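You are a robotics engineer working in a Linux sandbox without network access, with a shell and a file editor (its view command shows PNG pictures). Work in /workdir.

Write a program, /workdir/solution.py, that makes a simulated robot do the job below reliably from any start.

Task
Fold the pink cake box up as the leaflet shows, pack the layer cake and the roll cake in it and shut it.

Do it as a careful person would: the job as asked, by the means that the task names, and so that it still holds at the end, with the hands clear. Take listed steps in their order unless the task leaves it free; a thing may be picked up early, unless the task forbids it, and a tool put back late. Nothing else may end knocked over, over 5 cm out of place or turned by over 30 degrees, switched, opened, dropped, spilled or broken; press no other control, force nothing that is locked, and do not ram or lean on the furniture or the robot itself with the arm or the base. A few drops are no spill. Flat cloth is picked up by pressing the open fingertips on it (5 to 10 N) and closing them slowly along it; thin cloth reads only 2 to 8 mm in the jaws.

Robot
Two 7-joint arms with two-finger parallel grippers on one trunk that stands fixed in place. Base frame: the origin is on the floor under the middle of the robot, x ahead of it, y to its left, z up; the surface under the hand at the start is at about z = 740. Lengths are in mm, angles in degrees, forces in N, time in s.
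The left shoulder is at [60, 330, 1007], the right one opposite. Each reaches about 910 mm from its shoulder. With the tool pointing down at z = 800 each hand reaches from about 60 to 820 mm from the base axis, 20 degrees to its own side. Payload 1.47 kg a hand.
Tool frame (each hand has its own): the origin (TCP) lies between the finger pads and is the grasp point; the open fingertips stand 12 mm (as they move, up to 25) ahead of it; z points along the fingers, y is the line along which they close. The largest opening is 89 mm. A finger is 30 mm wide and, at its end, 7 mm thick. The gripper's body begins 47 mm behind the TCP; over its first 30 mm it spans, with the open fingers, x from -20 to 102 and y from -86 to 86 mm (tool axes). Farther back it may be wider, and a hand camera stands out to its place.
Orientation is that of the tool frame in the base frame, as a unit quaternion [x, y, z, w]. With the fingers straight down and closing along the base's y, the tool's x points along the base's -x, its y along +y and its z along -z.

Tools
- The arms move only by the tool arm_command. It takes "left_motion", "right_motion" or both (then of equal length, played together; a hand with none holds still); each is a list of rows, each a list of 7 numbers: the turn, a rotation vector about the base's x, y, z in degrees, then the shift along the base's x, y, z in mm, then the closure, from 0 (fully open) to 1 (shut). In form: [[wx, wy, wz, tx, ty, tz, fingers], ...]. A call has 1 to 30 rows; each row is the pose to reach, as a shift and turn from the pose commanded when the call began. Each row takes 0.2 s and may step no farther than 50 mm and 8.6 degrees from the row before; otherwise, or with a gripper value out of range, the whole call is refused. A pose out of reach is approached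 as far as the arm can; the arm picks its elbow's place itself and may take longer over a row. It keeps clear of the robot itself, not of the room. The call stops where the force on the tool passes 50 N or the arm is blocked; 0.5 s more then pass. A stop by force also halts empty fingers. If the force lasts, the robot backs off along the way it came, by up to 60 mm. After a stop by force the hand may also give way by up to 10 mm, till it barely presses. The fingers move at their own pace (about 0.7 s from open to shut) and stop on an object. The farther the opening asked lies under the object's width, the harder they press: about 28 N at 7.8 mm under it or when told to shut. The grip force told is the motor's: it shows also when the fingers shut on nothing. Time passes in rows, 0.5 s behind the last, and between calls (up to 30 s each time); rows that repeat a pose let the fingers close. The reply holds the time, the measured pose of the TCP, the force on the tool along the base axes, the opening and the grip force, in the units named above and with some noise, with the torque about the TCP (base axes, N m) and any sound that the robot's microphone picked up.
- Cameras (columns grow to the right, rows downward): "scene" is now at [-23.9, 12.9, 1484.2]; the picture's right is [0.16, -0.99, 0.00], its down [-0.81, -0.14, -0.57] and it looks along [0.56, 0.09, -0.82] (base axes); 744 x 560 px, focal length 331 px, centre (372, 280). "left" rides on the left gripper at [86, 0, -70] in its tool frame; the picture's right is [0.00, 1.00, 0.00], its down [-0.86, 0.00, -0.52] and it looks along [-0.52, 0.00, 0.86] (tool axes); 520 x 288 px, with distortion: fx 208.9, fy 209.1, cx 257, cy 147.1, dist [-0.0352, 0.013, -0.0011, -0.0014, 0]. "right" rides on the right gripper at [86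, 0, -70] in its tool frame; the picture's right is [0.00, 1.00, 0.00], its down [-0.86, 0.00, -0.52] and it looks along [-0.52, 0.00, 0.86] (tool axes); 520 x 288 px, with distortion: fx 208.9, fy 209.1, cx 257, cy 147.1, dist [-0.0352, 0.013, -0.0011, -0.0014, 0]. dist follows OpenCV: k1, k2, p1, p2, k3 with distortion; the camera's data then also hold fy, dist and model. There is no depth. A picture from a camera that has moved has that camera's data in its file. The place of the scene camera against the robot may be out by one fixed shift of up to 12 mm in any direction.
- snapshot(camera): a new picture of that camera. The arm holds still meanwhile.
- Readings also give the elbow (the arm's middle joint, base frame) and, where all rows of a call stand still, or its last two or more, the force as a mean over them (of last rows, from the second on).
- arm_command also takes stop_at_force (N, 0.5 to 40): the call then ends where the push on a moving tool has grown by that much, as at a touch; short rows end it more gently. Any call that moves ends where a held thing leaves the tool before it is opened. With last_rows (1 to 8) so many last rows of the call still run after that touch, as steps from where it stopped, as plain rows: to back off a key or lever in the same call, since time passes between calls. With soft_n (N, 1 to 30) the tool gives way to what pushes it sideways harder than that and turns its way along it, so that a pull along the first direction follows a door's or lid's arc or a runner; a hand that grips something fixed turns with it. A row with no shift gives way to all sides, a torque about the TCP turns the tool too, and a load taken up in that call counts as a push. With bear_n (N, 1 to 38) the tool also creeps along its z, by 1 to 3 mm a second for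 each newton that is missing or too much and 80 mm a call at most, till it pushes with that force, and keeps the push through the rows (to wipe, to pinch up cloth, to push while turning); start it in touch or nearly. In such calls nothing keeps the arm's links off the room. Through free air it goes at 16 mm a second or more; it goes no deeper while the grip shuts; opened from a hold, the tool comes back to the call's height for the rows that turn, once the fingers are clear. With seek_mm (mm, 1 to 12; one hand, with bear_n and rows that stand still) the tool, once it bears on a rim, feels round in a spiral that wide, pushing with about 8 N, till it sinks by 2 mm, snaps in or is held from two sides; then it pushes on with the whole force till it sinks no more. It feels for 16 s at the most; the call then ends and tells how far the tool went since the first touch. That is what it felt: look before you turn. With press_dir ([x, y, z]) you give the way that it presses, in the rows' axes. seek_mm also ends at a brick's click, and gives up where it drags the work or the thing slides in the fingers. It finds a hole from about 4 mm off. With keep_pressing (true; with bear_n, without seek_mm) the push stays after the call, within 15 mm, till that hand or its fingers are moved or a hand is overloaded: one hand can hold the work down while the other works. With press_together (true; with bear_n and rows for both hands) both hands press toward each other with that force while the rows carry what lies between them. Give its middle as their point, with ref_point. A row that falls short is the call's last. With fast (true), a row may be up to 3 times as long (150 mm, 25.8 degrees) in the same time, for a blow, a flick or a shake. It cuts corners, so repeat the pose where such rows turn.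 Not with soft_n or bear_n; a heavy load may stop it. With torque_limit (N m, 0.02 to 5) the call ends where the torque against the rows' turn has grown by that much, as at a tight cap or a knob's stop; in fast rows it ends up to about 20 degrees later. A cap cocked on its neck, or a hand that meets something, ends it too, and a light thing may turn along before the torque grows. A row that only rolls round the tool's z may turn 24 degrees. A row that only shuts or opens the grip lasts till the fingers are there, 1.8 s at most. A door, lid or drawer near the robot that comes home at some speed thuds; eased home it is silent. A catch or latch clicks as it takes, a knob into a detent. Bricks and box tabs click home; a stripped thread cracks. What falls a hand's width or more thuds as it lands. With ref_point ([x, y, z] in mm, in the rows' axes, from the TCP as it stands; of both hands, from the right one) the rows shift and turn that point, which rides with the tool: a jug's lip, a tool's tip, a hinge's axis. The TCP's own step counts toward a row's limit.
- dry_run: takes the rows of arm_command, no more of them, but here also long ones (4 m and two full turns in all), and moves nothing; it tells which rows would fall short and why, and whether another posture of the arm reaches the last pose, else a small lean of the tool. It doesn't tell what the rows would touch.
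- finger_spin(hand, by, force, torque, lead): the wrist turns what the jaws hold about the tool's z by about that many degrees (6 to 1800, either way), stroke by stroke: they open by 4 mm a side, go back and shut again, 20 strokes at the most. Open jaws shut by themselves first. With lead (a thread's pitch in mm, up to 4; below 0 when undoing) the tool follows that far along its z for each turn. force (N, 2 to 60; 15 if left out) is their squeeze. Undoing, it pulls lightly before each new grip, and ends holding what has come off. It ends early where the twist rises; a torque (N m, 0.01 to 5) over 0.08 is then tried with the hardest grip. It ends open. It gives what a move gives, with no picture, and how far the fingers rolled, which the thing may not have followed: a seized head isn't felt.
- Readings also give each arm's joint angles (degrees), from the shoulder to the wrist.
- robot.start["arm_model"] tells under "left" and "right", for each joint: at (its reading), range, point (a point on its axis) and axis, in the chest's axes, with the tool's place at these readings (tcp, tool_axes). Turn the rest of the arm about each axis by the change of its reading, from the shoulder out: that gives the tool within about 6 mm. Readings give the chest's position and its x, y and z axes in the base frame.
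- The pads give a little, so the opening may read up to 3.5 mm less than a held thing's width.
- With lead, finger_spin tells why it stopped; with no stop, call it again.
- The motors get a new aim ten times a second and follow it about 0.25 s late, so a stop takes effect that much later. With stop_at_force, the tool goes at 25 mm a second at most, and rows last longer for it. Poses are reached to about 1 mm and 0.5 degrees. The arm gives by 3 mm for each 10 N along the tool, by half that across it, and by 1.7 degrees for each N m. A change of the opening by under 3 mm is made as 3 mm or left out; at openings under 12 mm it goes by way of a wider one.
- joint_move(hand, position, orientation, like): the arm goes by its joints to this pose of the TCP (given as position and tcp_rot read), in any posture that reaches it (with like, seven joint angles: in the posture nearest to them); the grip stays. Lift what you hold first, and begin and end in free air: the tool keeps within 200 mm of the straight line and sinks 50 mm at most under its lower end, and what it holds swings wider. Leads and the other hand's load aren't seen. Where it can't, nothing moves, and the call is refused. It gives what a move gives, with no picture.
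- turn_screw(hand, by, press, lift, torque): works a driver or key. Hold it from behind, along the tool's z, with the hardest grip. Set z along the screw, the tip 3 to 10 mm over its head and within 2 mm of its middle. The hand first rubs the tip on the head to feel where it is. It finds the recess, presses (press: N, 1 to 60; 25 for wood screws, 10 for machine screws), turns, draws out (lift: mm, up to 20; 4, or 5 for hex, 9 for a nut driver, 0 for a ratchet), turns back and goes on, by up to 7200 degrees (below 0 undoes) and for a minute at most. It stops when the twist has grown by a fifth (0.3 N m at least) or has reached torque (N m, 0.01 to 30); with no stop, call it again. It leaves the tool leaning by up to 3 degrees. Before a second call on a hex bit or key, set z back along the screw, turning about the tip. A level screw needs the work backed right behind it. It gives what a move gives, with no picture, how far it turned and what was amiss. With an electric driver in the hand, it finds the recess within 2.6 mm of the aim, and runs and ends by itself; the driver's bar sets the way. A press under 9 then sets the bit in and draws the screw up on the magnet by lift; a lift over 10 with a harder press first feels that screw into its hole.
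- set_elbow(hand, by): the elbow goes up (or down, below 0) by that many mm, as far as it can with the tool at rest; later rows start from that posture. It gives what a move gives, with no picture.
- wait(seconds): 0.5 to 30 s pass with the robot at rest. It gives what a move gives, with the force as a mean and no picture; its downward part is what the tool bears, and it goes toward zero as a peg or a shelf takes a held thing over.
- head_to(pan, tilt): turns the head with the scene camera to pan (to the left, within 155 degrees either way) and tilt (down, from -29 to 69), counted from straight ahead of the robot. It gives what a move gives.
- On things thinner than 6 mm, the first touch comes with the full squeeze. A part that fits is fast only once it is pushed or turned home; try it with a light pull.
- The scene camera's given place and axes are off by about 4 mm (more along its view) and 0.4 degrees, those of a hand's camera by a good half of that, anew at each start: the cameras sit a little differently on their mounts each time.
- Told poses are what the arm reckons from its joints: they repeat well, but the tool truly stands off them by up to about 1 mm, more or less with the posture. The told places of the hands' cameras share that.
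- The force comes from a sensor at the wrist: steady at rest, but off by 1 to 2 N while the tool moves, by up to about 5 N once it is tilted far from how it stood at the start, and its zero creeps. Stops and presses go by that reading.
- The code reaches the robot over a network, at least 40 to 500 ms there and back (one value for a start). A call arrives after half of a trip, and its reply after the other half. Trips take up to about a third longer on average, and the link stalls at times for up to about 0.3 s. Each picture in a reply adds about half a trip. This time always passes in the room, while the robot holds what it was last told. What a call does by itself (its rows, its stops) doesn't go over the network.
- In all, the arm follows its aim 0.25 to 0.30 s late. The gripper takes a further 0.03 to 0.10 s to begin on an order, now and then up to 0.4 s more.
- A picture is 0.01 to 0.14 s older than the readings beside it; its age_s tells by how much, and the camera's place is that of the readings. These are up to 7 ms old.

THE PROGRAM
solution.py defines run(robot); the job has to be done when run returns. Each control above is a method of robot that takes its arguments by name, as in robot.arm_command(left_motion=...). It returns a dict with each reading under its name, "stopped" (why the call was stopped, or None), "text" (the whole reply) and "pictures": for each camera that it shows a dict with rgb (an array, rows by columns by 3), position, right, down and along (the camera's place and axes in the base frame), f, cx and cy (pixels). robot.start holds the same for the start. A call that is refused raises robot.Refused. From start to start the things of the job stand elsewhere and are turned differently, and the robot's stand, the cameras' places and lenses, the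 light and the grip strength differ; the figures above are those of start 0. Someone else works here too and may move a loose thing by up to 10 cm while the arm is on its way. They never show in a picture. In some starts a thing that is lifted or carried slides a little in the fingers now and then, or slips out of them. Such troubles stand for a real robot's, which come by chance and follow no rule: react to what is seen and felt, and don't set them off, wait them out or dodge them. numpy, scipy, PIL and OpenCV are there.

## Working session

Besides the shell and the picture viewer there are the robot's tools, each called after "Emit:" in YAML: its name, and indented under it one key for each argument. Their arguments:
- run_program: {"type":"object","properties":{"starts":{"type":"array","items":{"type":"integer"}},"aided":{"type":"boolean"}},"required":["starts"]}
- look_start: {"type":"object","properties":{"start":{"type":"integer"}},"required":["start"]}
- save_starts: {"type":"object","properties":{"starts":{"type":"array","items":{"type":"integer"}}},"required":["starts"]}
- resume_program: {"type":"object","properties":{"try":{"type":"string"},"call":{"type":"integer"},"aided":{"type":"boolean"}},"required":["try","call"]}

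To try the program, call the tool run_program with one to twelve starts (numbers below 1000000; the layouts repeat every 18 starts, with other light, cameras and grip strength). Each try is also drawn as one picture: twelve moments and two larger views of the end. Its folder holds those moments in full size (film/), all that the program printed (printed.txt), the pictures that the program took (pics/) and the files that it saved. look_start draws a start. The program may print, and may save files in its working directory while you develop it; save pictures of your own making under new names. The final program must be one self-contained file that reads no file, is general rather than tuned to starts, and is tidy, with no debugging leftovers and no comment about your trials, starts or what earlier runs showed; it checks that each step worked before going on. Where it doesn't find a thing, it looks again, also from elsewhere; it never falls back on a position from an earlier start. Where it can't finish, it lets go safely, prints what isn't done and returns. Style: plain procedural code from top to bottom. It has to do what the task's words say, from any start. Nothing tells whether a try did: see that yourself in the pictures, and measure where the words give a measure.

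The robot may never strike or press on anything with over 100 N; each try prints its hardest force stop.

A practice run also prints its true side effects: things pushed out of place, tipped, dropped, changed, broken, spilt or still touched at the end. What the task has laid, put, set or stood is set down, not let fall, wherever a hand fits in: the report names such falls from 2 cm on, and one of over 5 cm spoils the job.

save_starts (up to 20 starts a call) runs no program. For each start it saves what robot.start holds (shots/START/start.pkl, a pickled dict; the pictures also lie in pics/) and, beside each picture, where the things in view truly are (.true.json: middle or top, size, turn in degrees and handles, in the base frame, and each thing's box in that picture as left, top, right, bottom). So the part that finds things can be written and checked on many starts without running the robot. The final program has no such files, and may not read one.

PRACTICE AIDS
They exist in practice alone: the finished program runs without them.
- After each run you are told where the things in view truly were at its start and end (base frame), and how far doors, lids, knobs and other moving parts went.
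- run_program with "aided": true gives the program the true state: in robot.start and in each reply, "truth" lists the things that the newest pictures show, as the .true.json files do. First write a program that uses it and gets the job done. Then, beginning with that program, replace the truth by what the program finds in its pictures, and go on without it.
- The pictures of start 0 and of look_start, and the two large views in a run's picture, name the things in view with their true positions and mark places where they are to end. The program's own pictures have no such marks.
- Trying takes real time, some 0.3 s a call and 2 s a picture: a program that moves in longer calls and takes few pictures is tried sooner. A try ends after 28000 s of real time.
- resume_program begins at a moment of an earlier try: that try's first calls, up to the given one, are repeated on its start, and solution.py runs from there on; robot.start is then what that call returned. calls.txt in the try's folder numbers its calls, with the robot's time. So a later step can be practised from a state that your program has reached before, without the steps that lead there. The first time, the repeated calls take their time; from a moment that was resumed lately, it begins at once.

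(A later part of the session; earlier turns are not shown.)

```bash
cd /workdir && cat src/e_steps.py src/f_run.py
```

```text
# ---------------------------------------------------------------- laying the blank out

def push_board(s, name, direction, distance):
    """Pushes a board along one of its axes with two fingertips."""
    board = state['boards'][name]
    half = np.abs(direction @ turn(board[3])[:, :2]) @ BOARD_SIZE / 2
    yaw = s * ((s * np.degrees(np.arctan2(direction[1], direction[0])) + 135) % 180 - 135)
    start = vec(*board[:2], 5) - direction * (half + 28)
    poses = [start + (0, 0, 110), start, start + direction * (12.5 + distance), start + direction * distance,
             start + direction * distance + (0, 0, 110)]
    goals = [waypoint(tip, down(yaw), 55, (0, 0, 0)) for tip in poses]
    play({s: goals[:1]})
    play({s: goals[1:]}, mm=10)


def uncover(name):
    """Pushes a board that lies on the blank off it, the shortest way, while the other hand holds the blank."""
    board, outline = state['boards'][name], placed(BLANK, state['pose'])
    s = 1 if board[1] > state['pose'][1] else -1
    directions = [turn(board[3] + quarter)[:, 0] for quarter in (0, 90, 180, 270)]
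    distance, direction = next((d, way) for d in range(4, 400, 4) for way in directions
                               if gap(outline, board + np.r_[way * d, 0], BOARD_SIZE) > 8)
    path(-s, [((0, -s * 20, 60), down(), 0)])
    press(-s, 0, -s * 20, down(), 0, 6)
    push_board(s, name, direction, distance)
    state['pushes'].append((s, name, direction, distance))
    shift(-s, vec(0, 0, 80))
    state['boards'][name] = find_cake(name)


def overhang(v):
    """How far the front wall juts over the table's edge, all across a finger at v."""
    return state['edge'] - placed(vec((-121.5, v - 8), (-121.5, v + 8)), state['pose'])[:, 0].max()


def lifting_place():
    """The v at which the front wall juts out best for a finger to get under it."""
    return min((-70, -55, -40, -25, 25, 40, 55, 70), key=lambda v: abs(overhang(v) - 24) + 0.05 * abs(abs(v) - 50))


def drag():
    """Strokes the blank toward the table's edge with light fingertips, of whose way it follows about half."""
    pose, way = state['pose'], np.clip(max(overhang(50), overhang(-50)) - 24, -70, 40)
    move = max((vec(way, aside, 0) for aside in range(-40, 41, 4)),
               key=lambda move: sum(min(room(pose + share * move), 10) for share in (0.2, 0.5, 1.2)) - 0.05 * abs(move[1]))
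    path(-1, [((70, 0, 60), down(), 89)])
    press(-1, 70, 0, down(), 89, 1.5)
    position, R, _ = state[-1]
    play({-1: [(position + 2 * move, R, 89)]}, mm=12)
    shift(-1, vec(0, 0, 50))


# ---------------------------------------------------------------- front and back

def raise_front():
    """Folds the overhanging front wall from below, far past upright because it springs back."""
    v, R = lifting_place(), down(0, 35)
    s = 1 if placed(vec(-270, v), state['pose'])[1] < 0 else -1

    def under(angle, reach, depth=0):
        c, n = cos_sin(angle)
        return vec(-63.6 - reach * c, v, reach * n) + depth * R[:, 2] - 15.5 * R[:, 0], R
    path(-s, [((45, 0.6 * v, 60), lean(0, 10, -s * 10))])
    press(-s, 45, 0.6 * v, lean(0, 10, -s * 10), 0, 9)
    swing(s, waypoint((-150, v, 100), R))
    path(s, [under(0, 65, -30), under(0, 65, 18), under(0, 60, 18)], mm=20)
    path(s, [under(t, 59, 18) for t in range(5, 51, 5)] + [under(t, 43) for t in np.linspace(58, 148, 16)])
    call('wait', seconds=20)
    path(s, [under(110, 46), under(75, 50), ((-100, v, 80), R), ((-110, s * 110, 130), down())])
    shift(-s, vec(0, 0, 100))


def front_pose(s, h, opening=0, u=-63.6):
    return vec(u, s * 35, h), down(-s * 90), opening


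def pinch_front(s):
    path(s, [front_pose(s, 110, 49, -73), front_pose(s, 30, 49, -73)])
    path(s, [front_pose(s, 30, 27, -66), front_pose(s, 31)], hold=3)
    holds(s, 1, 3.5, 'the front wall')


def holds(s, least, most, what):
    if not least < reading(s, 'gripper_width') < most:
        raise RuntimeError('the %s hand does not hold %s' % (HAND[s], what))


def carry(s, pose):
    state['pose'] = pose
    path(s, [front_pose(s, 31.5)], mm=25, deg=5, hold=1, loaded=True)
    holds(s, 1, 3.5, 'the front wall')


def release_front(s):
    path(s, [front_pose(s, 30.5), front_pose(s, 31, 44, -66)], hold=2)
    path(s, [front_pose(s, 110, 44, -68)])


def move_box(pose):
    pinch_front(-1)
    carry(-1, pose)
    release_front(-1)


def behind_lid(s, angle, v=71):
    """Shut fingers reaching in from the side, under the tuck flap as lid and back wall turn up together."""
    c, n = cos_sin(angle)
    gap_under = 20 * abs(c) + 10 * n
    tip = vec(63.6 + 208 * c + gap_under * n, s * v, 208 * n - gap_under * c - np.interp(angle, (60, 100), (11, 0)))
    return tip, down(-s * np.interp(angle, (30, 70), (100, 90)), 50)


def lift_lid(pose):
    """Tips the blank over the table's edge, so that the other hand gets under the lid and can bend it up."""
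    def tipped(angle, opening=0, back=0):
        tip, R, _ = front_pose(-1, 31)
        return rot((0, -1, 0), angle) @ (tip - R[:, 2] * back), rot((0, -1, 0), angle) @ R, opening
    pinch_front(-1)
    carry(-1, pose)
    tip, R = vec(274, 58, 25), down(-102, 68)
    swing(1, waypoint(tip + (0, 60, 110), R))
    path(-1, [tipped(t) for t in (4, 8, 12, 15, 18)], hold=1, loaded=True)
    holds(-1, 1, 3.5, 'the front wall')
    path(1, [(tip + (10, 60, 50), R), (tip + (9, 45, 8), R), (tip, R)], mm=20)
    path(-1, [tipped(t) for t in (15, 13, 11.5)], hold=1)
    path(-1, [tipped(11.5, 36)], hold=2)
    path(-1, [tipped(11.5, 36, 60), ((10, -10, 85), lean(90, -20)), ((30, -10, 25), lean(90, -20))])
    path(-1, [((30, -10, -3), lean(90, -20))], mm=6)
    path(1, [behind_lid(1, t) for t in (*range(25, 97, 5), 85, 70, 55, 40, 28)]
         + [behind_lid(1, 28, 125), behind_lid(1, 50, 200)])
    shift(-1, vec(0, 0, 110))


def hold_side(s):
    """Presses a flat side wall onto the table with open fingers."""
    R = lean(s * 90, 0, s * 14)
    path(s, [((0, s * 205, 90), R, 89)])
    press(s, 0, s * 188, R, 89, 4.5)


def raise_back():
    hold_side(-1)
    path(1, [behind_lid(1, 50, 200), behind_lid(1, 20, 130), behind_lid(1, 20)])
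    path(1, [behind_lid(1, t) for t in range(25, 151, 5)])
    call('wait', seconds=25)
    path(1, [behind_lid(1, t) for t in (135, 120, 105, 90, 75, 62)] + [behind_lid(1, 62, 200)])
    shift(-1, vec(0, 0, 110))


def against(name, folds, u, v, R, half=(15.5, 10)):
    """Shut fingertips that touch the outside of a panel at this point of it."""
    point, axes = on_panel(name, folds, u, v)
    return point - axes[:, 2] * (1 + np.abs(axes[:, 2] @ R[:, :2]) @ half), R


def fold_ears(s):
    """Folds the ears of both walls right over, so that they spring back to a little inside the side's line."""
    def ear(wall, angle):
        name = '%s %s ear' % (HAND[s], wall)
        if wall == 'back':
            R, leaning, u = lean(s * 20, np.interp(angle, (0, 90), (-15, -30)), s * 52), (78, 86, 80, 70), 87.6
        else:
            R, leaning, u = lean(-s * 60, 0, s * 10), (78, 88, 84, 74), -87.6
        return against(name, {wall: np.interp(angle, (0, 30, 90, 160), leaning), name: angle}, u, s * 133.4, R)
    hold_side(-s)
    for wall, ways_in, ways_out in (('back', ((20, 70, 80), (20, 40, 28), (20, 0, 0)), ((-35, 0, 10), (-60, 20, 55))),
                                    ('front', ((-20, 0, 75), (-20, 0, 0)), ((25, 0, 10), (25, 0, 60)))):
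        tip, R = ear(wall, 0)
        path(s, [(tip + vec(*way) * (1, s, 1), R) for way in ways_in] + [ear(wall, t) for t in range(0, 171, 10)])
        call('wait', seconds=2)
        tip, R = ear(wall, 170)
        path(s, [(tip + vec(*way) * (1, s, 1), R) for way in ways_out])
    path(s, [((-60, s * 170, 110), R)])
    shift(-s, vec(0, 0, 110))


# ---------------------------------------------------------------- the side walls

def beside(s, corner, slant, opening=0):
    """Jaws across side s, slanting outward; corner is the (v, h) of the outer fingertip's pad."""
    c, n = cos_sin(slant)
    R = rot((-s, 0, 0), slant) @ lean(0, -np.interp(slant, (40, 65), (13, 0)))
    return vec(-32, s * (corner[0] - opening / 2 * c), corner[1] + opening / 2 * n), R, opening


def tipped_up(v, h, tilt):
    """Where a point gets to when the box is tipped about its far bottom edge."""
    c, n = cos_sin(tilt)
    return vec(-95.8 + (v + 95.8) * c - h * n, (v + 95.8) * n + h * c)


def under_side(s, v, h, tilt):
    return beside(s, tipped_up(v, h, tilt) + 7 * vec(*cos_sin(70)) * (1, -1), 70)


def rolling(s, angle):
    """One finger stays outside the wall while the other takes the inner wall over its top.

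    It pushes close to the two creases at first, so that the outer one of them gives way before the inner one.
    """
    reach = np.interp(angle, (50, 90, 115, 140, 155), (22, 17, 17, 36, 48))
    c, n = cos_sin(angle)
    inner = vec(np.interp(angle, (0, 90, 180), (96.8, 93, 90)) - reach * n, np.interp(angle, (0, 90, 180), (59, 60, 59)) + reach * c)
    outer = vec(97.5, min(46, inner[1]))
    across = inner - outer
    return beside(s, outer, np.degrees(np.arctan2(across[1], -across[0])), np.linalg.norm(across))


def roll_inner_wall(s):
    """Rolls the raised wall's inner half over the ears and seats its tabs. True if it then stands firm."""
    path(s, [beside(s, (98, 46), 80, opening) for opening in (0, 17, 34, 34)])
    path(s, [rolling(s, t) for t in range(15, 146, 5)])
    call('wait', seconds=10)
    say('rolled', s)
    path(s, [rolling(s, t) for t in (150, 155, 160)])
    path(s, [beside(s, (93.5, 13), 0)], hold=4)
    path(s, [beside(s, (98, 14), 0, 10)], hold=5)
    say('eased', s)
    path(s, [beside(s, (105, 16), 0, 24)], hold=3)
    path(s, [beside(s, (105, 72), 0, 24), beside(s, (93, 72), 0)], hold=2)
    unloaded = reading(s, 'force')[2]
    path(s, [beside(s, (93, 64), 0), beside(s, (93, 57.5), 0)], mm=4, hold=8)
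    say('pressed', s)
    firm = reading(s, 'force')[2] > unloaded + 5
    path(s, [beside(s, (93, 110), 0), beside(s, (200, 130), 0)])
    return firm


def fold_side(s):
    """Raises a side wall and rolls it over the ears.

    The other hand holds the far side, by its ears or by its finished wall, and tips the box
    so that the fingers get under the flat wall.
    """
    walled, side = -s in state['walled'], HAND[s]

    def clamp(h, opening=0, tilt=0, v=93.4):
        v, h = tipped_up(-v, h + (22.2 if walled else 2.2), tilt)
        return vec(4, s * v, h), rot((s, 0, 0), tilt) @ lean(s * 180, -8), opening

    def outside(angle, reach, tilt=0):
        c, n = cos_sin(angle)
        return under_side(s, 95.8 + reach * c + n, 1 + reach * n - c, tilt)
    tip, R, opening = clamp(4, 36, v=94)
    way_in = [(tip + (-70, -s * 20, 120), down(s * 90), opening)] + [
        (tip + offset, R, opening) for offset in ((-40, 0, 100), (-8, 0, 60), (0, 0, 4))]
    aside = ((0, s * 230, 165), down(-s * 45, 30))
    path(-s, way_in)
    if not walled:
        path(-s, [(tip - (0, 0, 4), R, opening)], mm=3)
        path(s, [aside, behind_lid(s, 58, 200)] + [behind_lid(s, t) for t in (58, 65, 75, 85, 89, 92)])
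    path(-s, [clamp(1.5, 26), clamp(2.5, 16), clamp(3)], hold=3)
    holds(-s, *((5, 8) if walled else (1, 3.5)), 'the far side')
    if not walled:
        path(s, [behind_lid(s, 80), behind_lid(s, 70), behind_lid(s, 70, 200), aside])

    path(s, [beside(s, (250, 120), 50), under_side(s, 240, -18, 12)])
    path(-s, [clamp(3.5, 0, 12)], mm=10, deg=3, hold=1, loaded=True)
    path(s, [under_side(s, v, h, 12) for v, h in ((203, -14), (200, 0), (192, 24), (176, 42), (155, 48))], mm=15)
    stages = ((45, 62, 9), (55, 52, 5), (65, 48, 2), (72, 47, 0), (80, 47, 0), (90, 47, 0))
    play({-s: [waypoint(*clamp(3.5 if tilt else 2.5, 0, tilt)) for _, _, tilt in stages],
          s: [waypoint(*outside(*stage)) for stage in stages]}, mm=6, deg=2)
    state['folds'].update({side + ' outer': 50, side + ' top': 40, side + ' inner': 55})
    for again in (False, True, True):
        if again:
            path(s, [beside(s, (200, 90), 50)] + [outside(t, 47) for t in (25, 45, 60, 72, 80, 90)], mm=15)
        if roll_inner_wall(s):
            state['walled'].add(s)
            break
    path(-s, [clamp(8, 40, v=94)], hold=2)
    path(-s, way_in[2::-1])


# ---------------------------------------------------------------- the lid's flaps

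def fold_tuck():
    """Creases the tuck flap only a little past square: its spring is what keeps the lid shut."""
    def grip(angle, opening=0, out=0):
        point, axes = on_panel('tuck', {'back': 90, 'tuck': angle}, 272.7, -66)
        z = unit(vec(0, 1, 0) - 0.2 * axes[:, 0])
        x = unit(z * (axes[:, 0] @ z) - axes[:, 0])
        return point - z * out, np.column_stack([x, np.cross(z, x), z]), opening
    pinch_front(1)
    path(-1, [((20, -220, 220), lean(0, 0, -70), 44), grip(0, 44, 130), grip(0, 44, 60), grip(0, 44)])
    path(-1, [grip(0)], hold=3)
    holds(-1, 1, 3.5, 'the tuck flap')
    path(-1, [grip(t) for t in (*range(5, 101, 5), *range(95, 59, -5))])
    path(-1, [grip(60, 36)], hold=2)
    path(-1, [grip(60, 36, 110), ((40, -220, 190), lean(0, 0, -60))])
    release_front(1)


def fold_wing(s):
    """Folds a wing of the lid right over, so that it springs back to square."""
    name = HAND[s] + ' wing'

    def wing(angle):
        folds = {'back': np.interp(angle, (60, 160), (90, 86.5)), 'lid': np.interp(angle, (0, 20, 90, 160), (0, 8, 0, -6)), name: angle}
        return against(name, folds, 163, s * 119.5, lean(s * 20, np.interp(angle, (0, 90), (0, -30)), s * 52))
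    pinch_front(-s)
    tip, R = wing(0)
    path(s, [(tip + (20, s * 80, 40), R), (tip + (20, 0, 0), R)] + [wing(t) for t in range(0, 171, 10)])
    call('wait', seconds=10)
    tip, R = wing(170)
    path(s, [(tip + (-35, 0, 0), R), (tip + (-65, s * 15, 5), R), ((-30, s * 200, 140), R)])
    release_front(-s)


# ---------------------------------------------------------------- the cakes

GRIP_OPENING, GRIP_DEPTH = 34.5, 15


def grasp(s, name, place):
    """Comes down on a cake, looking again on the way, and grips it too gently to dent it."""
    def over(place, above, opening):
        yaw = s * ((s * place[3] + 135) % 180 - 135)
        tip = vec(*place[:2], place[2] - TABLE + CAKE_HEIGHT[name] + above)
        return waypoint(tip, down(yaw), opening, (0, 0, 0))
    above = 90
    for _ in range(6):
        play({s: [over(place, above, 70)]}, hold=2)
        seen = cake_in(photograph(HAND[s]), name, place, (130, 130), 3)
        if seen is None:
            raise RuntimeError('the hand camera does not show the ' + name)
        seen[2] = np.clip(seen[2], TABLE, TABLE + BOARD_HEIGHT)
        steady, place = np.linalg.norm(seen[:2] - place[:2]) < 6, seen
        if steady and above == 20:
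            break
        above = 20 if steady or above == 90 else 90
    else:
        raise RuntimeError('the %s does not stay in place' % name)
    play({s: [over(place, 10, 64), over(place, -GRIP_DEPTH, 64)]}, mm=20, hold=1)
    play({s: [over(place, -GRIP_DEPTH, 44), over(place, -GRIP_DEPTH, GRIP_OPENING)]}, hold=4)


def still_holding(s, name):
    """How far the held cake lies off the fingers' middle, along the tool's x."""
    position, R = measured(s)
    guess = vec(*position[:2], position[2] - tip_ahead(GRIP_OPENING) + GRIP_DEPTH - CAKE_HEIGHT[name],
                np.degrees(np.arctan2(R[1, 0], R[0, 0])))
    seen = cake_in(photograph(HAND[s]), name, guess, (40, 40))
    if seen is None or abs((seen[:3] - position) @ R[:, 1]) > 8 or reading(s, 'gripper_force') < 1.2:
        raise RuntimeError('the %s is not in the fingers' % name)
    return (seen[:3] - position) @ R[:, 0]


def pack(name, u):
    """Sets a cake down across the box. The lid leaves the hand no room at the back, so it is pushed there."""
    place = find_cake(name)
    s = 1 if place[1] > state['pose'][1] else -1
    grasp(s, name, place)
    shift(s, vec(0, 0, 65), mm=25, hold=1, loaded=True)
    still_holding(s, name)
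    R, floor, first = down(-s * 90), 2.5 + CAKE_HEIGHT[name] - GRIP_DEPTH, min(u, -6)
    u_now, v_now = (place[:2] - state['pose'][:2]) @ turn(state['pose'][2])[:2, :2]
    stops = ((u_now, s * max(abs(v_now), 215)), (-50, s * 215), (-50, s * 100), (first - 12, 0))
    path(s, [((*stop, floor + 74), R, GRIP_OPENING) for stop in stops], mm=30, hold=1, loaded=True)
    v = s * still_holding(s, name)
    path(s, [((first + du, v, floor + up), R, GRIP_OPENING) for du, up in ((-6, 66), (-3, 45), (0, 15), (0, 0))], mm=15, hold=2)
    path(s, [((first, v, floor), R, 45)], hold=3)
    path(s, [((first, v, floor + 25), R, 45)], mm=15)
    if u > first:
        path(s, [((first - 36, 0, 55), R)], hold=3)
        path(s, [((first - 36, 0, 25), R), ((first - 28, 0, 25), R), ((u - 32, 0, 22), lean(-s * 90, -12)),
                 ((u - 40, 0, 25), lean(-s * 90, -12))], mm=10)
    path(s, [((-21, v, 70), R, state[s][2]), ((-50, v, 100), R), ((-50, s * 150, 130), R)])


# ---------------------------------------------------------------- shutting

NOSE = down(0, 55)


def on_lid(angle, reach):
    """Upright fingers on the lid's outside, at this reach from its hinge."""
    point, axes = on_panel('lid', {'back': 90, 'lid': angle}, 121.5 + reach, 0)
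    return point - axes[:, 2] + (15.5, 0, 0), down()


def shut_lid():
    """The right hand lowers the lid; the left stops the box from sliding, then steers the tuck flap in."""
    def on_tuck(lid, angle, reach):
        return against('tuck', {'back': 90, 'lid': lid, 'tuck': angle}, 245.7 + reach, 0, NOSE, (15.5, 7))
    swing(1, waypoint((-130, 60, 110), NOSE))
    path(1, [((-100, 0, 35), NOSE), ((-75.5, 0, 30), NOSE)])
    path(-1, [((40, -170, 260), down()), ((120, 0, 260), down()), on_lid(-14, 108)]
         + [on_lid(t, np.interp(t, (20, 60), (108, 70))) for t in (*range(-10, 61, 5), 62)])
    path(1, [((-130, 0, 60), NOSE), ((-135, 0, 135), NOSE)]
         + [on_tuck(62, t, np.interp(t, (60, 110), (42, 36))) for t in range(25, 111, 5)])
    steps = ((65, 32), (68, 26), (71, 20), (74, 14))
    play({-1: [waypoint(*on_lid(t, 70)) for t, _ in steps],
          1: [waypoint(*on_tuck(t, 108, reach)) for t, reach in steps]}, mm=5)
    path(1, [((-110, 0, 90), NOSE), ((-100, 25, 40), NOSE)])
    path(-1, [on_lid(t, 70) for t in (80, 86, 90)] + [((-6, 0, 57.5), down())], mm=5)
    call('wait', seconds=15)
    path(-1, [((10, 0, 85), down()), ((95, 0, 85), down()), ((95, 0, 35), down()), ((80, 0, 35), down())], mm=25)
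    path(1, [((-80, 25, 36), NOSE), ((-73, 25, 36), NOSE)], mm=4, hold=10)
    path(1, [((-100, 25, 40), NOSE), ((-120, 60, 170), NOSE)])
    swing(1, park_pose(1))
    path(-1, [((95, 0, 35), down()), ((95, 0, 130), down())])


# ---------------------------------------------------------------- the job

def attempt(what, step, arguments, done, expected=(), tries=3):
    """Does a step, looks at the box and does the step again until done() holds."""
    state['task'] = what
    for _ in range(tries):
        try:
            step(*arguments)
            park(*HAND)
        except (RuntimeError, state['robot'].Refused) as trouble:
            print('Trouble while trying to %s: %s' % (what, trouble))
            retreat()
        look(expected)
        if done():
            return
    raise RuntimeError('it did not work in %d tries' % tries)


def folded(name, least, most=180):
    return least <= state['folds'].get(name, 0) <= most


def near(pose, mm, degrees):
    return bool(np.all(np.abs(state['pose'] - pose) <= (*np.broadcast_to(mm, 2), degrees)))


def juts_out():
    return 17 < overhang(lifting_place()) < max(32, state['edge'] - 215)


def ears_folded(s):
    """Seen from the robot an ear lies before other card, so the hand's camera checks from the side."""
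    names = HAND[s] + ' front ear', HAND[s] + ' back ear'
    state['folds'][names[0]] = 0
    state['folds'][names[0]] = box_in(photograph(HAND[s]), {names[0]: 92}, 16, 0)[1][names[0]]
    return all(folded(name, 70, 125) for name in names)


def lay_out():
    """Finds everything, frees the blank and drags it until its front wall overhangs the table."""
    call('head_to', pan=0, tilt=57)
    stand_aside()
    look(span=280, swing_by=90)
    attempt('measure the blank', survey, (), lambda: 'edge' in state)
    state['boards'] = {name: find_cake(name) for name in CAKE_HEIGHT}
    for name in CAKE_HEIGHT:
        def clear():
            return gap(placed(BLANK, state['pose']), state['boards'][name], BOARD_SIZE) > -4
        if not clear():
            attempt('push the board off the blank', uncover, (name,), clear)
    if not juts_out():
        attempt('drag the blank to the edge', drag, (), juts_out, tries=10)


def fold_box():
    attempt('raise the front wall', raise_front, (), lambda: folded('front', 60, 110), {'front': 83})
    pose = roomy_pose([state['edge'] + 2], 0, 90, hands=area(232, 365, 0, 262))
    attempt('lift the lid', lift_lid, (pose,), lambda: folded('back', 22), {'back': 34, 'lid': 0})
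    pose = roomy_pose(np.maximum(state['edge'] + 72, np.arange(360, 421, 10)), 0, 12, area(-65, 65, -216, 216),
                      np.vstack([area(-124, 120, -312, 312), area(-92, 72, -396, 396), area(232, 300, 50, 200)]))
    attempt('move the box off the edge', move_box, (pose,), lambda: near(pose, 20, 5), {'back': 34})
    attempt('raise the back wall', raise_back, (), lambda: folded('back', 72, 100), {'back': 81, 'lid': 0})
    for s, side in HAND.items():
        ears = {side + ' front ear': 92, side + ' back ear': 90}
        attempt('fold the %s ears' % side, fold_ears, (s,), lambda: ears_folded(s),
                {**ears, 'back': 75, 'front': 68})
    attempt('straighten the front wall', move_box, (pose,), lambda: near(pose, 20, 5), {'front': 87, 'back': 75})
    for s, side in HAND.items():
        wall = {side + ' outer': 90, side + ' top': 90, side + ' inner': 90, side + ' front ear': 90, side + ' back ear': 90}
        attempt('fold the %s wall' % side, fold_side, (s,),
                lambda: s in state['walled'] and folded(side + ' outer', 80), {**wall, 'back': 89})
    pose = roomy_pose([max(state['edge'] + 90, 450)], 0, 60, area(-65, 80, -140, 140), area(-130, 120, -200, 200))
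    attempt('move the box back', move_box, (pose,), lambda: near(pose, 20, 5), {'back': 89})
    attempt('fold the tuck flap', fold_tuck, (), lambda: folded('tuck', 30), {'tuck': 49, 'back': 87, 'lid': 0})
    for s, side in HAND.items():
        attempt('fold the %s wing' % side, fold_wing, (s,), lambda: folded(side + ' wing', 80),
                {side + ' wing': 90, 'back': 84, 'lid': -2})


def packed(name, u):
    x, y, yaw = state['pose']
    seen = cake_in(photograph('scene'), name, vec(x + u, y, TABLE + 2, yaw + 90), (40, 40))
    return seen is not None


def pack_and_shut():
    for s, name, direction, distance in state['pushes'][::-1]:
        if distance > 25:
            attempt('push the board back', push_board, (s, name, -direction, distance), lambda: True)
    for name, u in (('layer cake', 34), ('roll cake', -21)):
        attempt('pack the ' + name, pack, (name, u), lambda: packed(name, u), tries=5)
    attempt('shut the lid', shut_lid, (), lambda: folded('lid', 84) and folded('tuck', 78),
            {'lid': 90, 'tuck': 90, 'back': 90})


def run(robot):
    state.clear()
    state.update(robot=robot, reading=robot.start, task='find the things', pose=vec(480, 0, 0), folds={},
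                 correction=np.zeros(4), pushes=[], walled=set())
    for s in HAND:
        state[s] = (*measured(s), 89)
    try:
        lay_out()
        fold_box()
        pack_and_shut()
        print('The box is folded, packed and shut.')
    except (RuntimeError, robot.Refused) as trouble:
        print('Not done: could not %s (%s); the steps after it are left undone.' % (state['task'], trouble))
        retreat()
```

```bash
cd /workdir && cat src/c_eyes.py src/d_find.py src/dev.py; cat rs.py mos.py
```

```text
# ---------------------------------------------------------------- seeing

FINE = 3
WOOD = vec(0.26, -0.36)


def develop(picture):
    """A picture freed of distortion and colour cast, with how much each pixel looks like each thing (-1 to 1)."""
    K = vec((picture['f'], 0, picture['cx']), (0, picture.get('fy', picture['f']), picture['cy']), (0, 0, 1))
    rgb = cv2.undistort(picture['rgb'], K, vec(*picture.get('dist', (0, 0, 0, 0, 0))))
    light = np.log(cv2.GaussianBlur(rgb.astype(np.float32), (0, 0), 0.8) + 4)
    hues, wood = light[..., ::2] - light[..., 1:2], WOOD
    for _ in range(4):
        alike = hues[::3, ::3][np.linalg.norm(hues[::3, ::3] - wood, axis=2) < 0.17]
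        wood = np.median(alike, axis=0) if len(alike) > 400 else wood
    red, blue = np.moveaxis(np.float32(hues + WOOD - wood), 2, 0)
    lit = (light[..., 0] - 3.8) / 0.3
    likeness = {
        'card': [(blue + 0.13) / 0.2, (red + 0.6 * blue - 0.12) / 0.1, (0.55 - red + blue) / 0.2, (0.68 - red) / 0.15, lit],
        'wood': [(-0.22 - blue) / 0.1, (red - 0.12) / 0.08, lit],
        'layer cake': [(red + blue - 0.78) / 0.25, (blue - 0.04) / 0.1],
        'roll cake': [(-0.02 - red) / 0.12, (-0.25 - blue) / 0.15]}
    view = {name: np.clip(np.min(tests, axis=0), -1, 1) for name, tests in likeness.items()}
    for name in CAKE_HEIGHT:
        # Glare tells neither for nor against a cake.
        view[name] = np.maximum(view[name], np.clip((light[..., 1] - 4.85) / 0.2, -1, 0))
    view.update(K=K, eye=vec(*picture['position']), axes=np.column_stack([picture['right'], picture['down'], picture['along']]))
    return view


def project(view, points):
    local = (points - view['eye']) @ view['axes']
    return (local[..., :2] / np.maximum(local[..., 2:], 10)) @ view['K'][:2, :2] + view['K'][:2, 2]


def sample(view, thing, points):
    pixels = project(view, points).astype(np.float32)
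    return cv2.remap(view[thing], pixels[..., 0], pixels[..., 1], cv2.INTER_LINEAR, borderValue=0)


def cover_counter(view, thing, faces):
    """A function that sums the likeness under the silhouette of faces near the given ones."""
    pixels = project(view, np.vstack(faces))
    size = view[thing].shape[::-1]
    low = np.clip(pixels.min(0) - 45, 0, np.subtract(size, 2)).astype(int)
    high = np.clip(pixels.max(0) + 45, low + 2, size).astype(int)
    patch = cv2.resize(view[thing][low[1]:high[1], low[0]:high[0]], None, fx=FINE, fy=FINE)
    ends = np.cumsum([len(face) for face in faces])[:-1]

    def cover(faces):
        corners = (project(view, np.vstack(faces)) - low + 0.5) * FINE - 0.5
        mask = np.zeros(patch.shape, np.uint8)
        for outline in np.split(np.int32(np.round(np.clip(corners, -2e4, 2e4) * 16)), ends):
            cv2.fillPoly(mask, [outline], 1, shift=4)
        count = cv2.countNonZero(mask)
        return cv2.mean(patch, mask)[0] * count / FINE ** 2, count / FINE ** 2
    return cover


def climb(worth, start, steps, halvings=5):
    """Pattern search for the highest worth, along single and paired directions."""
    best, top = vec(*start), worth(vec(*start))
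    single = np.diag(vec(*steps))
    paired = [single[i] + s * single[j] for i in range(min(3, len(best))) for j in range(i + 1, len(best)) for s in (1, -1)]
    for scale in 0.5 ** np.arange(halvings + 1):
        for sweep in range(12):
            before = top
            for direction in list(single) + (paired if sweep else []):
                for sign in (scale, -scale):
                    while (value := worth(best + sign * direction)) > top:
                        best, top = best + sign * direction, value
            if sweep and top - before < 0.5:
                break
    return best


def fit(view, thing, shape, start, steps, pull=0):
    """Fits shape(numbers) to the view; also tells the likeness under its silhouette, summed and as a mean."""
    cover = cover_counter(view, thing, shape(vec(*start)))
    best = climb(lambda numbers: cover(shape(numbers))[0] - np.sum(pull * np.abs(numbers - start)), start, steps)
    worth, pixels = cover(shape(best))
    return best, worth, worth / max(pixels, 1)


def search(view, thing, spots, guess, span, swing_by):
    """The (x, y, yaw) near a guess at which most of these spots have the thing's colour."""
    shifts = np.mgrid[-span[0]:span[0] + 1:8, -span[1]:span[1] + 1:8, 0:1].reshape(3, -1).T + vec(*guess[:2], 0)
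    found = []
    for yaw in guess[2] + np.arange(-swing_by, swing_by + 1, 6):
        worth = sample(view, thing, shifts[:, None] + spots @ turn(yaw).T).sum(1)
        found.append((worth.max(), *shifts[worth.argmax(), :2], yaw))
    return vec(*max(found)[1:])


# ---------------------------------------------------------------- finding things

CAKE_HEIGHT = {'layer cake': 34, 'roll cake': 35}
CAKE_SIZE, BOARD_SIZE, BOARD_HEIGHT = vec(140, 42), vec(180, 100), 12


def photograph(camera):
    view = develop(state['robot'].snapshot(camera=camera)['pictures'][camera])
    if camera == 'scene':
        correct(view, state['correction'])
    else:
        for thing in ('card', 'wood'):
            view[thing][165:, 225:295] = view[thing][225:, 190:330] = view[thing][250:] = 0
    return view


def correct(view, correction):
    view['eye'], view['axes'] = view['eye'] + correction[:3], turn(correction[3]) @ view['axes']
    return view


def card_spots(folds):
    return np.vstack([face + k * (face.mean(0) - face) for face in box_faces((0, 0, 0), folds) for k in (0.15, 0.5)])


def box_in(view, expected, span=120, swing_by=30):
    """The box's pose and folds in a view, and how well it fills its silhouette.

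    The named folds are tried both as expected and as they were before; the latter must fit clearly better to win.
    """
    names = list(expected)

    def folds(angles):
        return {**state['folds'], **dict(zip(names, angles))}

    def best_fit(angles):
        poses = [search(view, 'card', card_spots(folds(angles)), state['pose'], (span, span), swing_by), state['pose']]
        return max((fit(view, 'card', lambda numbers: box_faces(numbers[:3], folds(numbers[3:])), np.r_[pose, angles],
                        [6, 6, 2] + [16] * len(names), vec(0, 0, 0, *[0.2] * len(names))) for pose in poses),
                   key=lambda result: result[1])
    found = best_fit(list(expected.values()))
    before = best_fit([state['folds'].get(name, 0) for name in names]) if names else found
    numbers, _, filled = before if before[1] > found[1] + 60 else found
    return numbers[:3], folds(numbers[3:]), filled


def look(expected=(), span=120, swing_by=30):
    """Updates the box's pose, and the folds that are expected to have changed."""
    for _ in range(2):
        pose, folds, filled = box_in(photograph('scene'), dict(expected), span, swing_by)
        if filled > 0.3:
            state['pose'], state['folds'] = pose, folds
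            return
        stand_aside()
        span, swing_by = 280, 90
    raise RuntimeError('the box is not to be seen')


def table_edge(view, near):
    """The x of the table's front edge, where the wood ends."""
    xs, ys = np.arange(180, near[0] - 40), near[1] + np.arange(-280, 280, 4)
    points = np.stack(np.broadcast_arrays(xs[:, None], ys, TABLE), -1)
    wood = np.where(sample(view, 'card', points) > -0.5, 0, sample(view, 'wood', points))
    return xs[np.argmin(np.cumsum(wood.sum(1)))] + 0.5


def survey():
    """Measures the flat blank and the table's edge with a hand camera, and corrects the scene camera by it.

    Two views from opposite sides cancel the errors of the hand camera's mount.
    """
    s, poses, edges = 1 if state['pose'][1] > 40 else -1, [], []
    above = (*state['pose'][:2], 0)
    for way in (1, -1):
        play({s: [waypoint((30, 0, 240), down(), 0, above), waypoint((30, way * 15, 240), down(90 * way, 6), 0, above)]}, hold=2)
        view = photograph(HAND[s])
        poses.append(box_in(view, {})[0])
        edges.append(table_edge(view, poses[-1]))
    park(s)
    if np.linalg.norm(poses[0] - poses[1]) > 20 or abs(edges[0] - edges[1]) > 20:
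        raise RuntimeError('the two views of the blank disagree')
    state['pose'], state['edge'], state['correction'] = np.mean(poses, 0), np.mean(edges), np.zeros(4)
    view, faces = photograph('scene'), box_faces(state['pose'], {})
    cover = cover_counter(view, 'card', faces)

    def worth(c):
        return cover([(face - view['eye'] - c[:3]) @ turn(c[3]) + view['eye'] for face in faces])[0] - 0.2 * abs(c[2])
    state['correction'] = climb(worth, np.zeros(4), (4, 4, 4, 0.3))


def cake_faces(name, place):
    """The coloured faces of a cake at (x, y, height of its underside, yaw)."""
    if name == 'layer cake':
        half, section = 67, vec((-19.5, 31), (-19.5, 34), (19.5, 34), (19.5, 31))
    else:
        half, section = 69, vec(*[(21 * c, 17.5 + 17.5 * n) for c, n in map(cos_sin, range(0, 360, 30))])
    ends = [np.c_[np.full(len(section), end), section] @ turn(place[3]).T + place[:3] for end in (-half, half)]
    return ends + [vec(ends[0][i - 1], ends[0][i], ends[1][i], ends[1][i - 1]) for i in range(len(section))]


def cake_in(view, name, guess, span, rise=0):
    """Where the view shows the cake near the guess, or None. With rise, its height is fitted too."""
    spots = np.mgrid[-60:61:20, -12:13:12, 0:1].reshape(3, -1).T + vec(0, 0, guess[2] + CAKE_HEIGHT[name] - 3)
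    x, y, yaw = search(view, name, spots, guess[[0, 1, 3]], span, 90)
    place, _, filled = fit(view, name, lambda p: cake_faces(name, p), (x, y, guess[2], yaw), (4, 4, rise, 3))
    return place if filled > 0.3 else None


def find_cake(name):
    """Looks over the whole table with the scene camera, then with the hands' cameras."""
    stand_aside()
    guess = vec(600, 0, TABLE + BOARD_HEIGHT, 0)
    place = cake_in(photograph('scene'), name, guess, (350, 650))
    for s in HAND:
        if place is None:
            play({s: [(vec(520, s * 400, 1080), down(0, 25), 0)]}, hold=2)
            place = cake_in(photograph(HAND[s]), name, guess, (350, 650))
    if place is None:
        raise RuntimeError('the %s is not to be seen' % name)
    return place


def gap(points, place, size):
    """Least distance from the points to a rectangle at (x, y, height, yaw); below 0 inside it."""
    out = np.abs((points[:, :2] - place[:2]) @ turn(place[3])[:2, :2]) - size / 2
    return np.min(np.linalg.norm(np.maximum(out, 0), axis=1) + np.minimum(out.max(1), 0))


def area(u_from, u_to, v_from, v_to):
    return np.mgrid[u_from:u_to:30j, v_from:v_to:50j].reshape(2, -1).T


BLANK = np.vstack([np.linspace(panel[3][i - 1], panel[3][i], 12) for panel in PANELS.values() for i in range(len(panel[3]))])


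def placed(points, pose):
    return points @ turn(pose[2])[:2, :2].T + pose[:2]


def room(pose, card=BLANK, hands=BLANK):
    """How far the card keeps from the boards, and the hands' low reach from the cakes on them."""
    return min(min(gap(placed(card, pose), board, BOARD_SIZE), gap(placed(hands, pose), board, CAKE_SIZE))
               for board in state['boards'].values())


def roomy_pose(xs, y, leeway, card=BLANK, hands=BLANK):
    """A square pose with room to work in, at the farthest of these x and as near to y as can be."""
    return max((vec(x, y + aside, 0) for x in xs for aside in range(-leeway, leeway + 1, 6)),
               key=lambda pose: min(room(pose, card, hands), 22) + 0.03 * pose[0] - 0.1 * abs(pose[1] - y))


# ---- practice overlay
import json, pickle, builtins, time
np.set_printoptions(precision=1, suppress=True, linewidth=200)
LOG = []
NAMES = {'front wall': 'front', 'back wall': 'back', 'lid': 'lid', 'tuck flap': 'tuck'}
for _s in ('left', 'right'):
    NAMES.update({_s + ' ' + a: _s + ' ' + b for a, b in (('front ear', 'front ear'), ('back ear', 'back ear'), ('lid wing', 'wing'), ('outer wall', 'outer'), ('wall top', 'top'), ('inner wall', 'inner'))})
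TRUE = {'folds': {}}
def short(k): return ''.join(w[0] for w in k.split()).upper() if ' ' in k else k
_call = call
def call(control, **a):
    r = _call(control, **a)
    if r.get('stopped') and 'as much as' not in r['stopped']: print('   [stop]', state['task'], r['stopped'][:110])
    if 'short' in r['text']: print('   [short]', state['task'], control, [re.findall(r'[^\n]*short[^\n]*', r['text'])[0][:230]], [np.round(r[h + '_position']).tolist() for h in HAND.values() if h + '_motion' in a])
    return r
class Spy:
    def __init__(self, robot): self.robot = robot
    def __getattr__(self, k): return getattr(self.robot, k)
    def snapshot(self, **a):
        r = self.robot.snapshot(**a)
        t = r.get('truth') or []
        t = t.get('things', t) if isinstance(t, dict) else t
        T = {x['name'].replace('pink cake box ', ''): x for x in t}
        TRUE['folds'] = {NAMES[k]: v['now'] for k, v in T.items() if k in NAMES}
        if 'pink cake box' in T:
            b = T['pink cake box']; TRUE['pose'] = vec(*b['centre'][:2], (b['yaw'] + 270) % 360 - 180); TRUE['tilt'] = b['tilt']
        for k in CAKE_HEIGHT:
            if k in T: TRUE[k] = vec(*T[k]['centre'][:2], T[k]['foot_top_z'][0], T[k]['yaw'])
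        LOG.append(pickle.loads(pickle.dumps(dict(task=state['task'], camera=a['camera'], true=TRUE, time=state['reading']['time_s'], state={k: v for k, v in state.items() if k not in ('robot', 'reading')}))))
        pickle.dump(LOG, open('log.pkl', 'wb'))
        return r
_run = run
def run(robot): _run(Spy(robot))
_look = look
def look(expected=(), **k):
    _look(expected, **k)
    LOG[-1]['expected'] = dict(expected); LOG[-1]['after'] = dict(pose=state['pose'].copy(), folds=dict(state['folds'])); pickle.dump(LOG, open('log.pkl', 'wb'))
    if 'pose' in TRUE:
        print('%4d' % state['reading']['time_s'], state['task'][:18], TRUE['pose'], 'err', state['pose'] - TRUE['pose'], ' '.join('%s=%.0f/%.0f' % (short(n), TRUE['folds'].get(n, np.nan), state['folds'][n]) for n in dict(expected)))
        if USE_TRUTH and 'edge' in state: state['pose'] = TRUE['pose'].copy(); state['folds'].update({**dict(expected), **TRUE['folds']})
    else: print('%4d' % state['reading']['time_s'], state['task'][:18], state['pose'], ' '.join('%s=%.0f' % (short(n), state['folds'][n]) for n in dict(expected)))
_survey = survey
def survey():
    _survey(); print('     survey', state['pose'] - TRUE.get('pose', 0), 'edge %.1f' % state['edge'], 'corr', state['correction'])
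_cake_in = cake_in
def cake_in(view, name, *a):
    p = _cake_in(view, name, *a)
    if name in TRUE:
        e = None if p is None else p - TRUE[name]
        if e is not None: e[3] = (e[3] + 90) % 180 - 90
        print('     ', LOG[-1]['camera'], name[:5], TRUE[name], 'err', e)
    return p
_ears = ears_folded
def ears_folded(s):
    ok = _ears(s); print('      front ear by hand %.0f' % state['folds'][HAND[s] + ' front ear']); return ok

def resume(robot, run_name, time_s, openings=(0, 0)):
    L = pickle.load(open('/workdir/runs/%s/log.pkl' % run_name, 'rb'))
    l = [l for l in L if l['time'] <= time_s + 0.5][-1]
    state.clear(); state.update(l['state']); state.update(robot=Spy(robot), reading=robot.start)
    for s, o in zip(HAND, openings): state[s] = (*measured(s), o)
def trace(pictures=()):
    global call
    inner = call
    def call(control, **a):
        r = inner(control, **a); out = '%5.1f %s' % (r['time_s'], control[:3])
        for s, h in HAND.items():
            p, R = measured(s); B = turn(state['pose'][2]); w = r[h + '_gripper_width']
            tip = (p + R[:, 2] * tip_ahead(w) - (*state['pose'][:2], TABLE)) @ B
            if h + '_motion' in a or control != 'arm_command':
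                e = ''
                if h + '_motion' in a:
                    m = a[h + '_motion'][-1]; e = 'e%s r%.1f' % ((p - state[s][0] - m[3:6]).round(1), np.degrees(np.linalg.norm(rotation_between(Rotation.from_rotvec(np.radians(m[:3])).as_matrix() @ state[s][1], R))))
                out += ' | %s %s w%.1f %s q%s' % (h[0], tip.round(), w, e, np.round(r[h + '_joint angles']).astype(int).tolist())
            out += ' F%s%s' % (h[0], np.round(r[h + '_force']).astype(int).tolist())
        t = r.get('truth') or []; t = t.get('things', t) if isinstance(t, dict) else t
        print(out, ' '.join('%s=%.0f' % (short(NAMES[x['name'][14:]]), x['now']) for x in t if x['name'][14:] in NAMES and NAMES[x['name'][14:]] in pictures))
        return r
def angles(names=None):
    t = state['reading'].get('truth') or []; t = t.get('things', t) if isinstance(t, dict) else t
    d = {NAMES[x['name'][14:]]: x['now'] for x in t if x['name'][14:] in NAMES}
    b = [x for x in t if x['name'] == 'pink cake box']
    return ' '.join('%s=%.0f' % (short(k), d[k]) for k in sorted(d) if names is None or k in names) + (' box%s t%s' % (b[0]['centre'], b[0]['tilt']) if b else '')
def step(s, pose, names=None, **k):
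    path(s, [pose], **k); p, R = measured(s)
    print(np.round(pose[0][1:]), 'o%.0f/%.1f' % (pose[2] if len(pose) > 2 else 0, reading(s, 'gripper_width')), 'e', (p - state[s][0])[1:], 'F', np.round(reading(s, 'force')), angles(names))

def say(w, s=1, names=None):
    print('      ', w, 'w %.1f' % reading(s, 'gripper_width'), np.round(reading(s, 'force')), angles(names or [HAND[s] + k for k in (' top', ' inner', ' back ear', ' front ear', ' outer')] + ['front']))
"""rs.py RUN 'first task' ['task to stop at'] [extra.py]: builds solution.py to resume a run at a task"""
import sys, pickle, os
run, first = sys.argv[1:3]; last = sys.argv[3] if len(sys.argv) > 3 else ''
L = pickle.load(open(f'runs/{run}/log.pkl', 'rb'))
k = next((i for i, l in enumerate(L) if l['task'] == first), len(L)) - 1
t = L[k]['time']
calls = [l.split() for l in open(f'runs/{run}/calls.txt') if l[0].isdigit() or l.strip()[:1].isdigit()]
n = next(int(c[0]) for c in calls if c[3] == 'snapshot' and float(c[1]) >= t - 0.05)
open('tmp/resume.py', 'w').write(f'''
_attempt = attempt
class Enough(Exception): pass
def attempt(what, *a, **k):
    if what == {first!r}: SKIP.clear()
    if what == {last!r}: raise Enough
    if not SKIP: _attempt(what, *a, **k)
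SKIP = [1]
def run(robot):
    L = pickle.load(open('/workdir/runs/{run}/log.pkl', 'rb'))[:{k + 1}]; LOG.extend(L)
    state.clear(); state.update(L[-1]['state']); state.update(robot=Spy(robot), reading=robot.start)
    if 'after' in L[-1]: state.update(L[-1]['after'])
    else: state['pose'] = L[-1]['true']['pose']; state['folds'].update(L[-1].get('expected', {{}}))
    try:
        fold_box(); pack_and_shut(); print('done')
    except Enough: pass
    except RuntimeError as e: print('FAILED', state['task'], e); retreat()
''' + (open(sys.argv[4]).read() if len(sys.argv) > 4 else ''))
os.system('./build.sh False tmp/resume.py'); print('call', n, 't', t, 'after', L[k]['task'])
import sys,cv2,numpy as np,glob
# mos.py run idx...   (idx = number in the order of pictures taken by the program)
run=sys.argv[1]; ims=[]
files=[f for f in sorted(glob.glob(f'runs/{run}/pics/*.png')) if '/000_' not in f]
for k in sys.argv[2:]:
    f=files[int(k)]; im=cv2.imread(f)
    if 'scene' in f: im=cv2.resize(im[130:400,192:552],(520,390),interpolation=cv2.INTER_CUBIC)
    else: im=np.vstack([im,np.zeros((102,520,3),np.uint8)])
    cv2.putText(im,k+' '+f[-14:-4],(5,18),0,0.5,(0,255,255),1); ims.append(im)
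n=3 if len(ims)>4 else 2
while len(ims)%n: ims.append(np.zeros_like(ims[0]))
cv2.imwrite('tmp/m.png',np.vstack([np.hstack(ims[i:i+n]) for i in range(0,len(ims),n)]))
```

```bash
cd /workdir && ls runs/064_start4 runs/064_start4/pics | head -120; sed -n 190,215p runs/064_start4/calls.txt | cut -c1-260
```

```text
runs/064_start4:
calls.txt
film
film.png
log.pkl
pics
printed.txt
solution.py

runs/064_start4/pics:
000_left.json
000_left.png
000_right.json
000_right.png
000_scene.json
000_scene.png
005_scene.json
005_scene.png
008_right.json
008_right.png
011_right.json
011_right.png
013_scene.json
013_scene.png
015_scene.json
015_scene.png
019_scene.json
019_scene.png
020_scene.json
020_scene.png
030_scene.json
030_scene.png
047_scene.json
047_scene.png
066_scene.json
066_scene.png
074_scene.json
074_scene.png
087_scene.json
087_scene.png
104_scene.json
104_scene.png
105_left.json
105_left.png
122_scene.json
122_scene.png
123_right.json
123_right.png
131_scene.json
131_scene.png
158_scene.json
158_scene.png
180_scene.json
180_scene.png
187_scene.json
187_scene.png
199_scene.json
199_scene.png
209_scene.json
209_scene.png
219_scene.json
219_scene.png
222_scene.json
222_scene.png
224_left.json
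224_left.png
226_left.json
226_left.png
230_left.json
230_left.png
233_left.json
233_left.png
243_scene.json
243_scene.png
244_scene.json
244_scene.png
245_scene.json
245_scene.png
247_right.json
247_right.png
249_right.json
249_right.png
253_right.json
253_right.png
262_scene.json
262_scene.png
263_scene.json
263_scene.png
264_scene.json
264_scene.png
266_right.json
266_right.png
268_right.json
268_right.png
272_right.json
272_right.png
281_scene.json
281_scene.png
282_scene.json
282_scene.png
300_scene.json
300_scene.png
190 588.7 s snapshot
191 592.5 s arm_command
192 592.9 s snapshot
193 594.9 s arm_command
194 595.3 s snapshot
195 597.3 s arm_command
196 599.4 s arm_command
197 601.1 s arm_command
198 601.5 s snapshot
199 608.7 s arm_command
200 610.7 s arm_command
201 611.1 s snapshot
202 613.9 s arm_command
203 615.0 s arm_command
204 617.1 s arm_command
205 618.6 s arm_command
206 620.1 s arm_command
207 621.7 s arm_command
208 622.8 s joint_move
209 626.0 s joint_move
210 626.3 s snapshot
211 627.2 s snapshot
212 627.8 s snapshot
213 631.9 s arm_command
214 632.2 s snapshot
215 634.3 s arm_command
```

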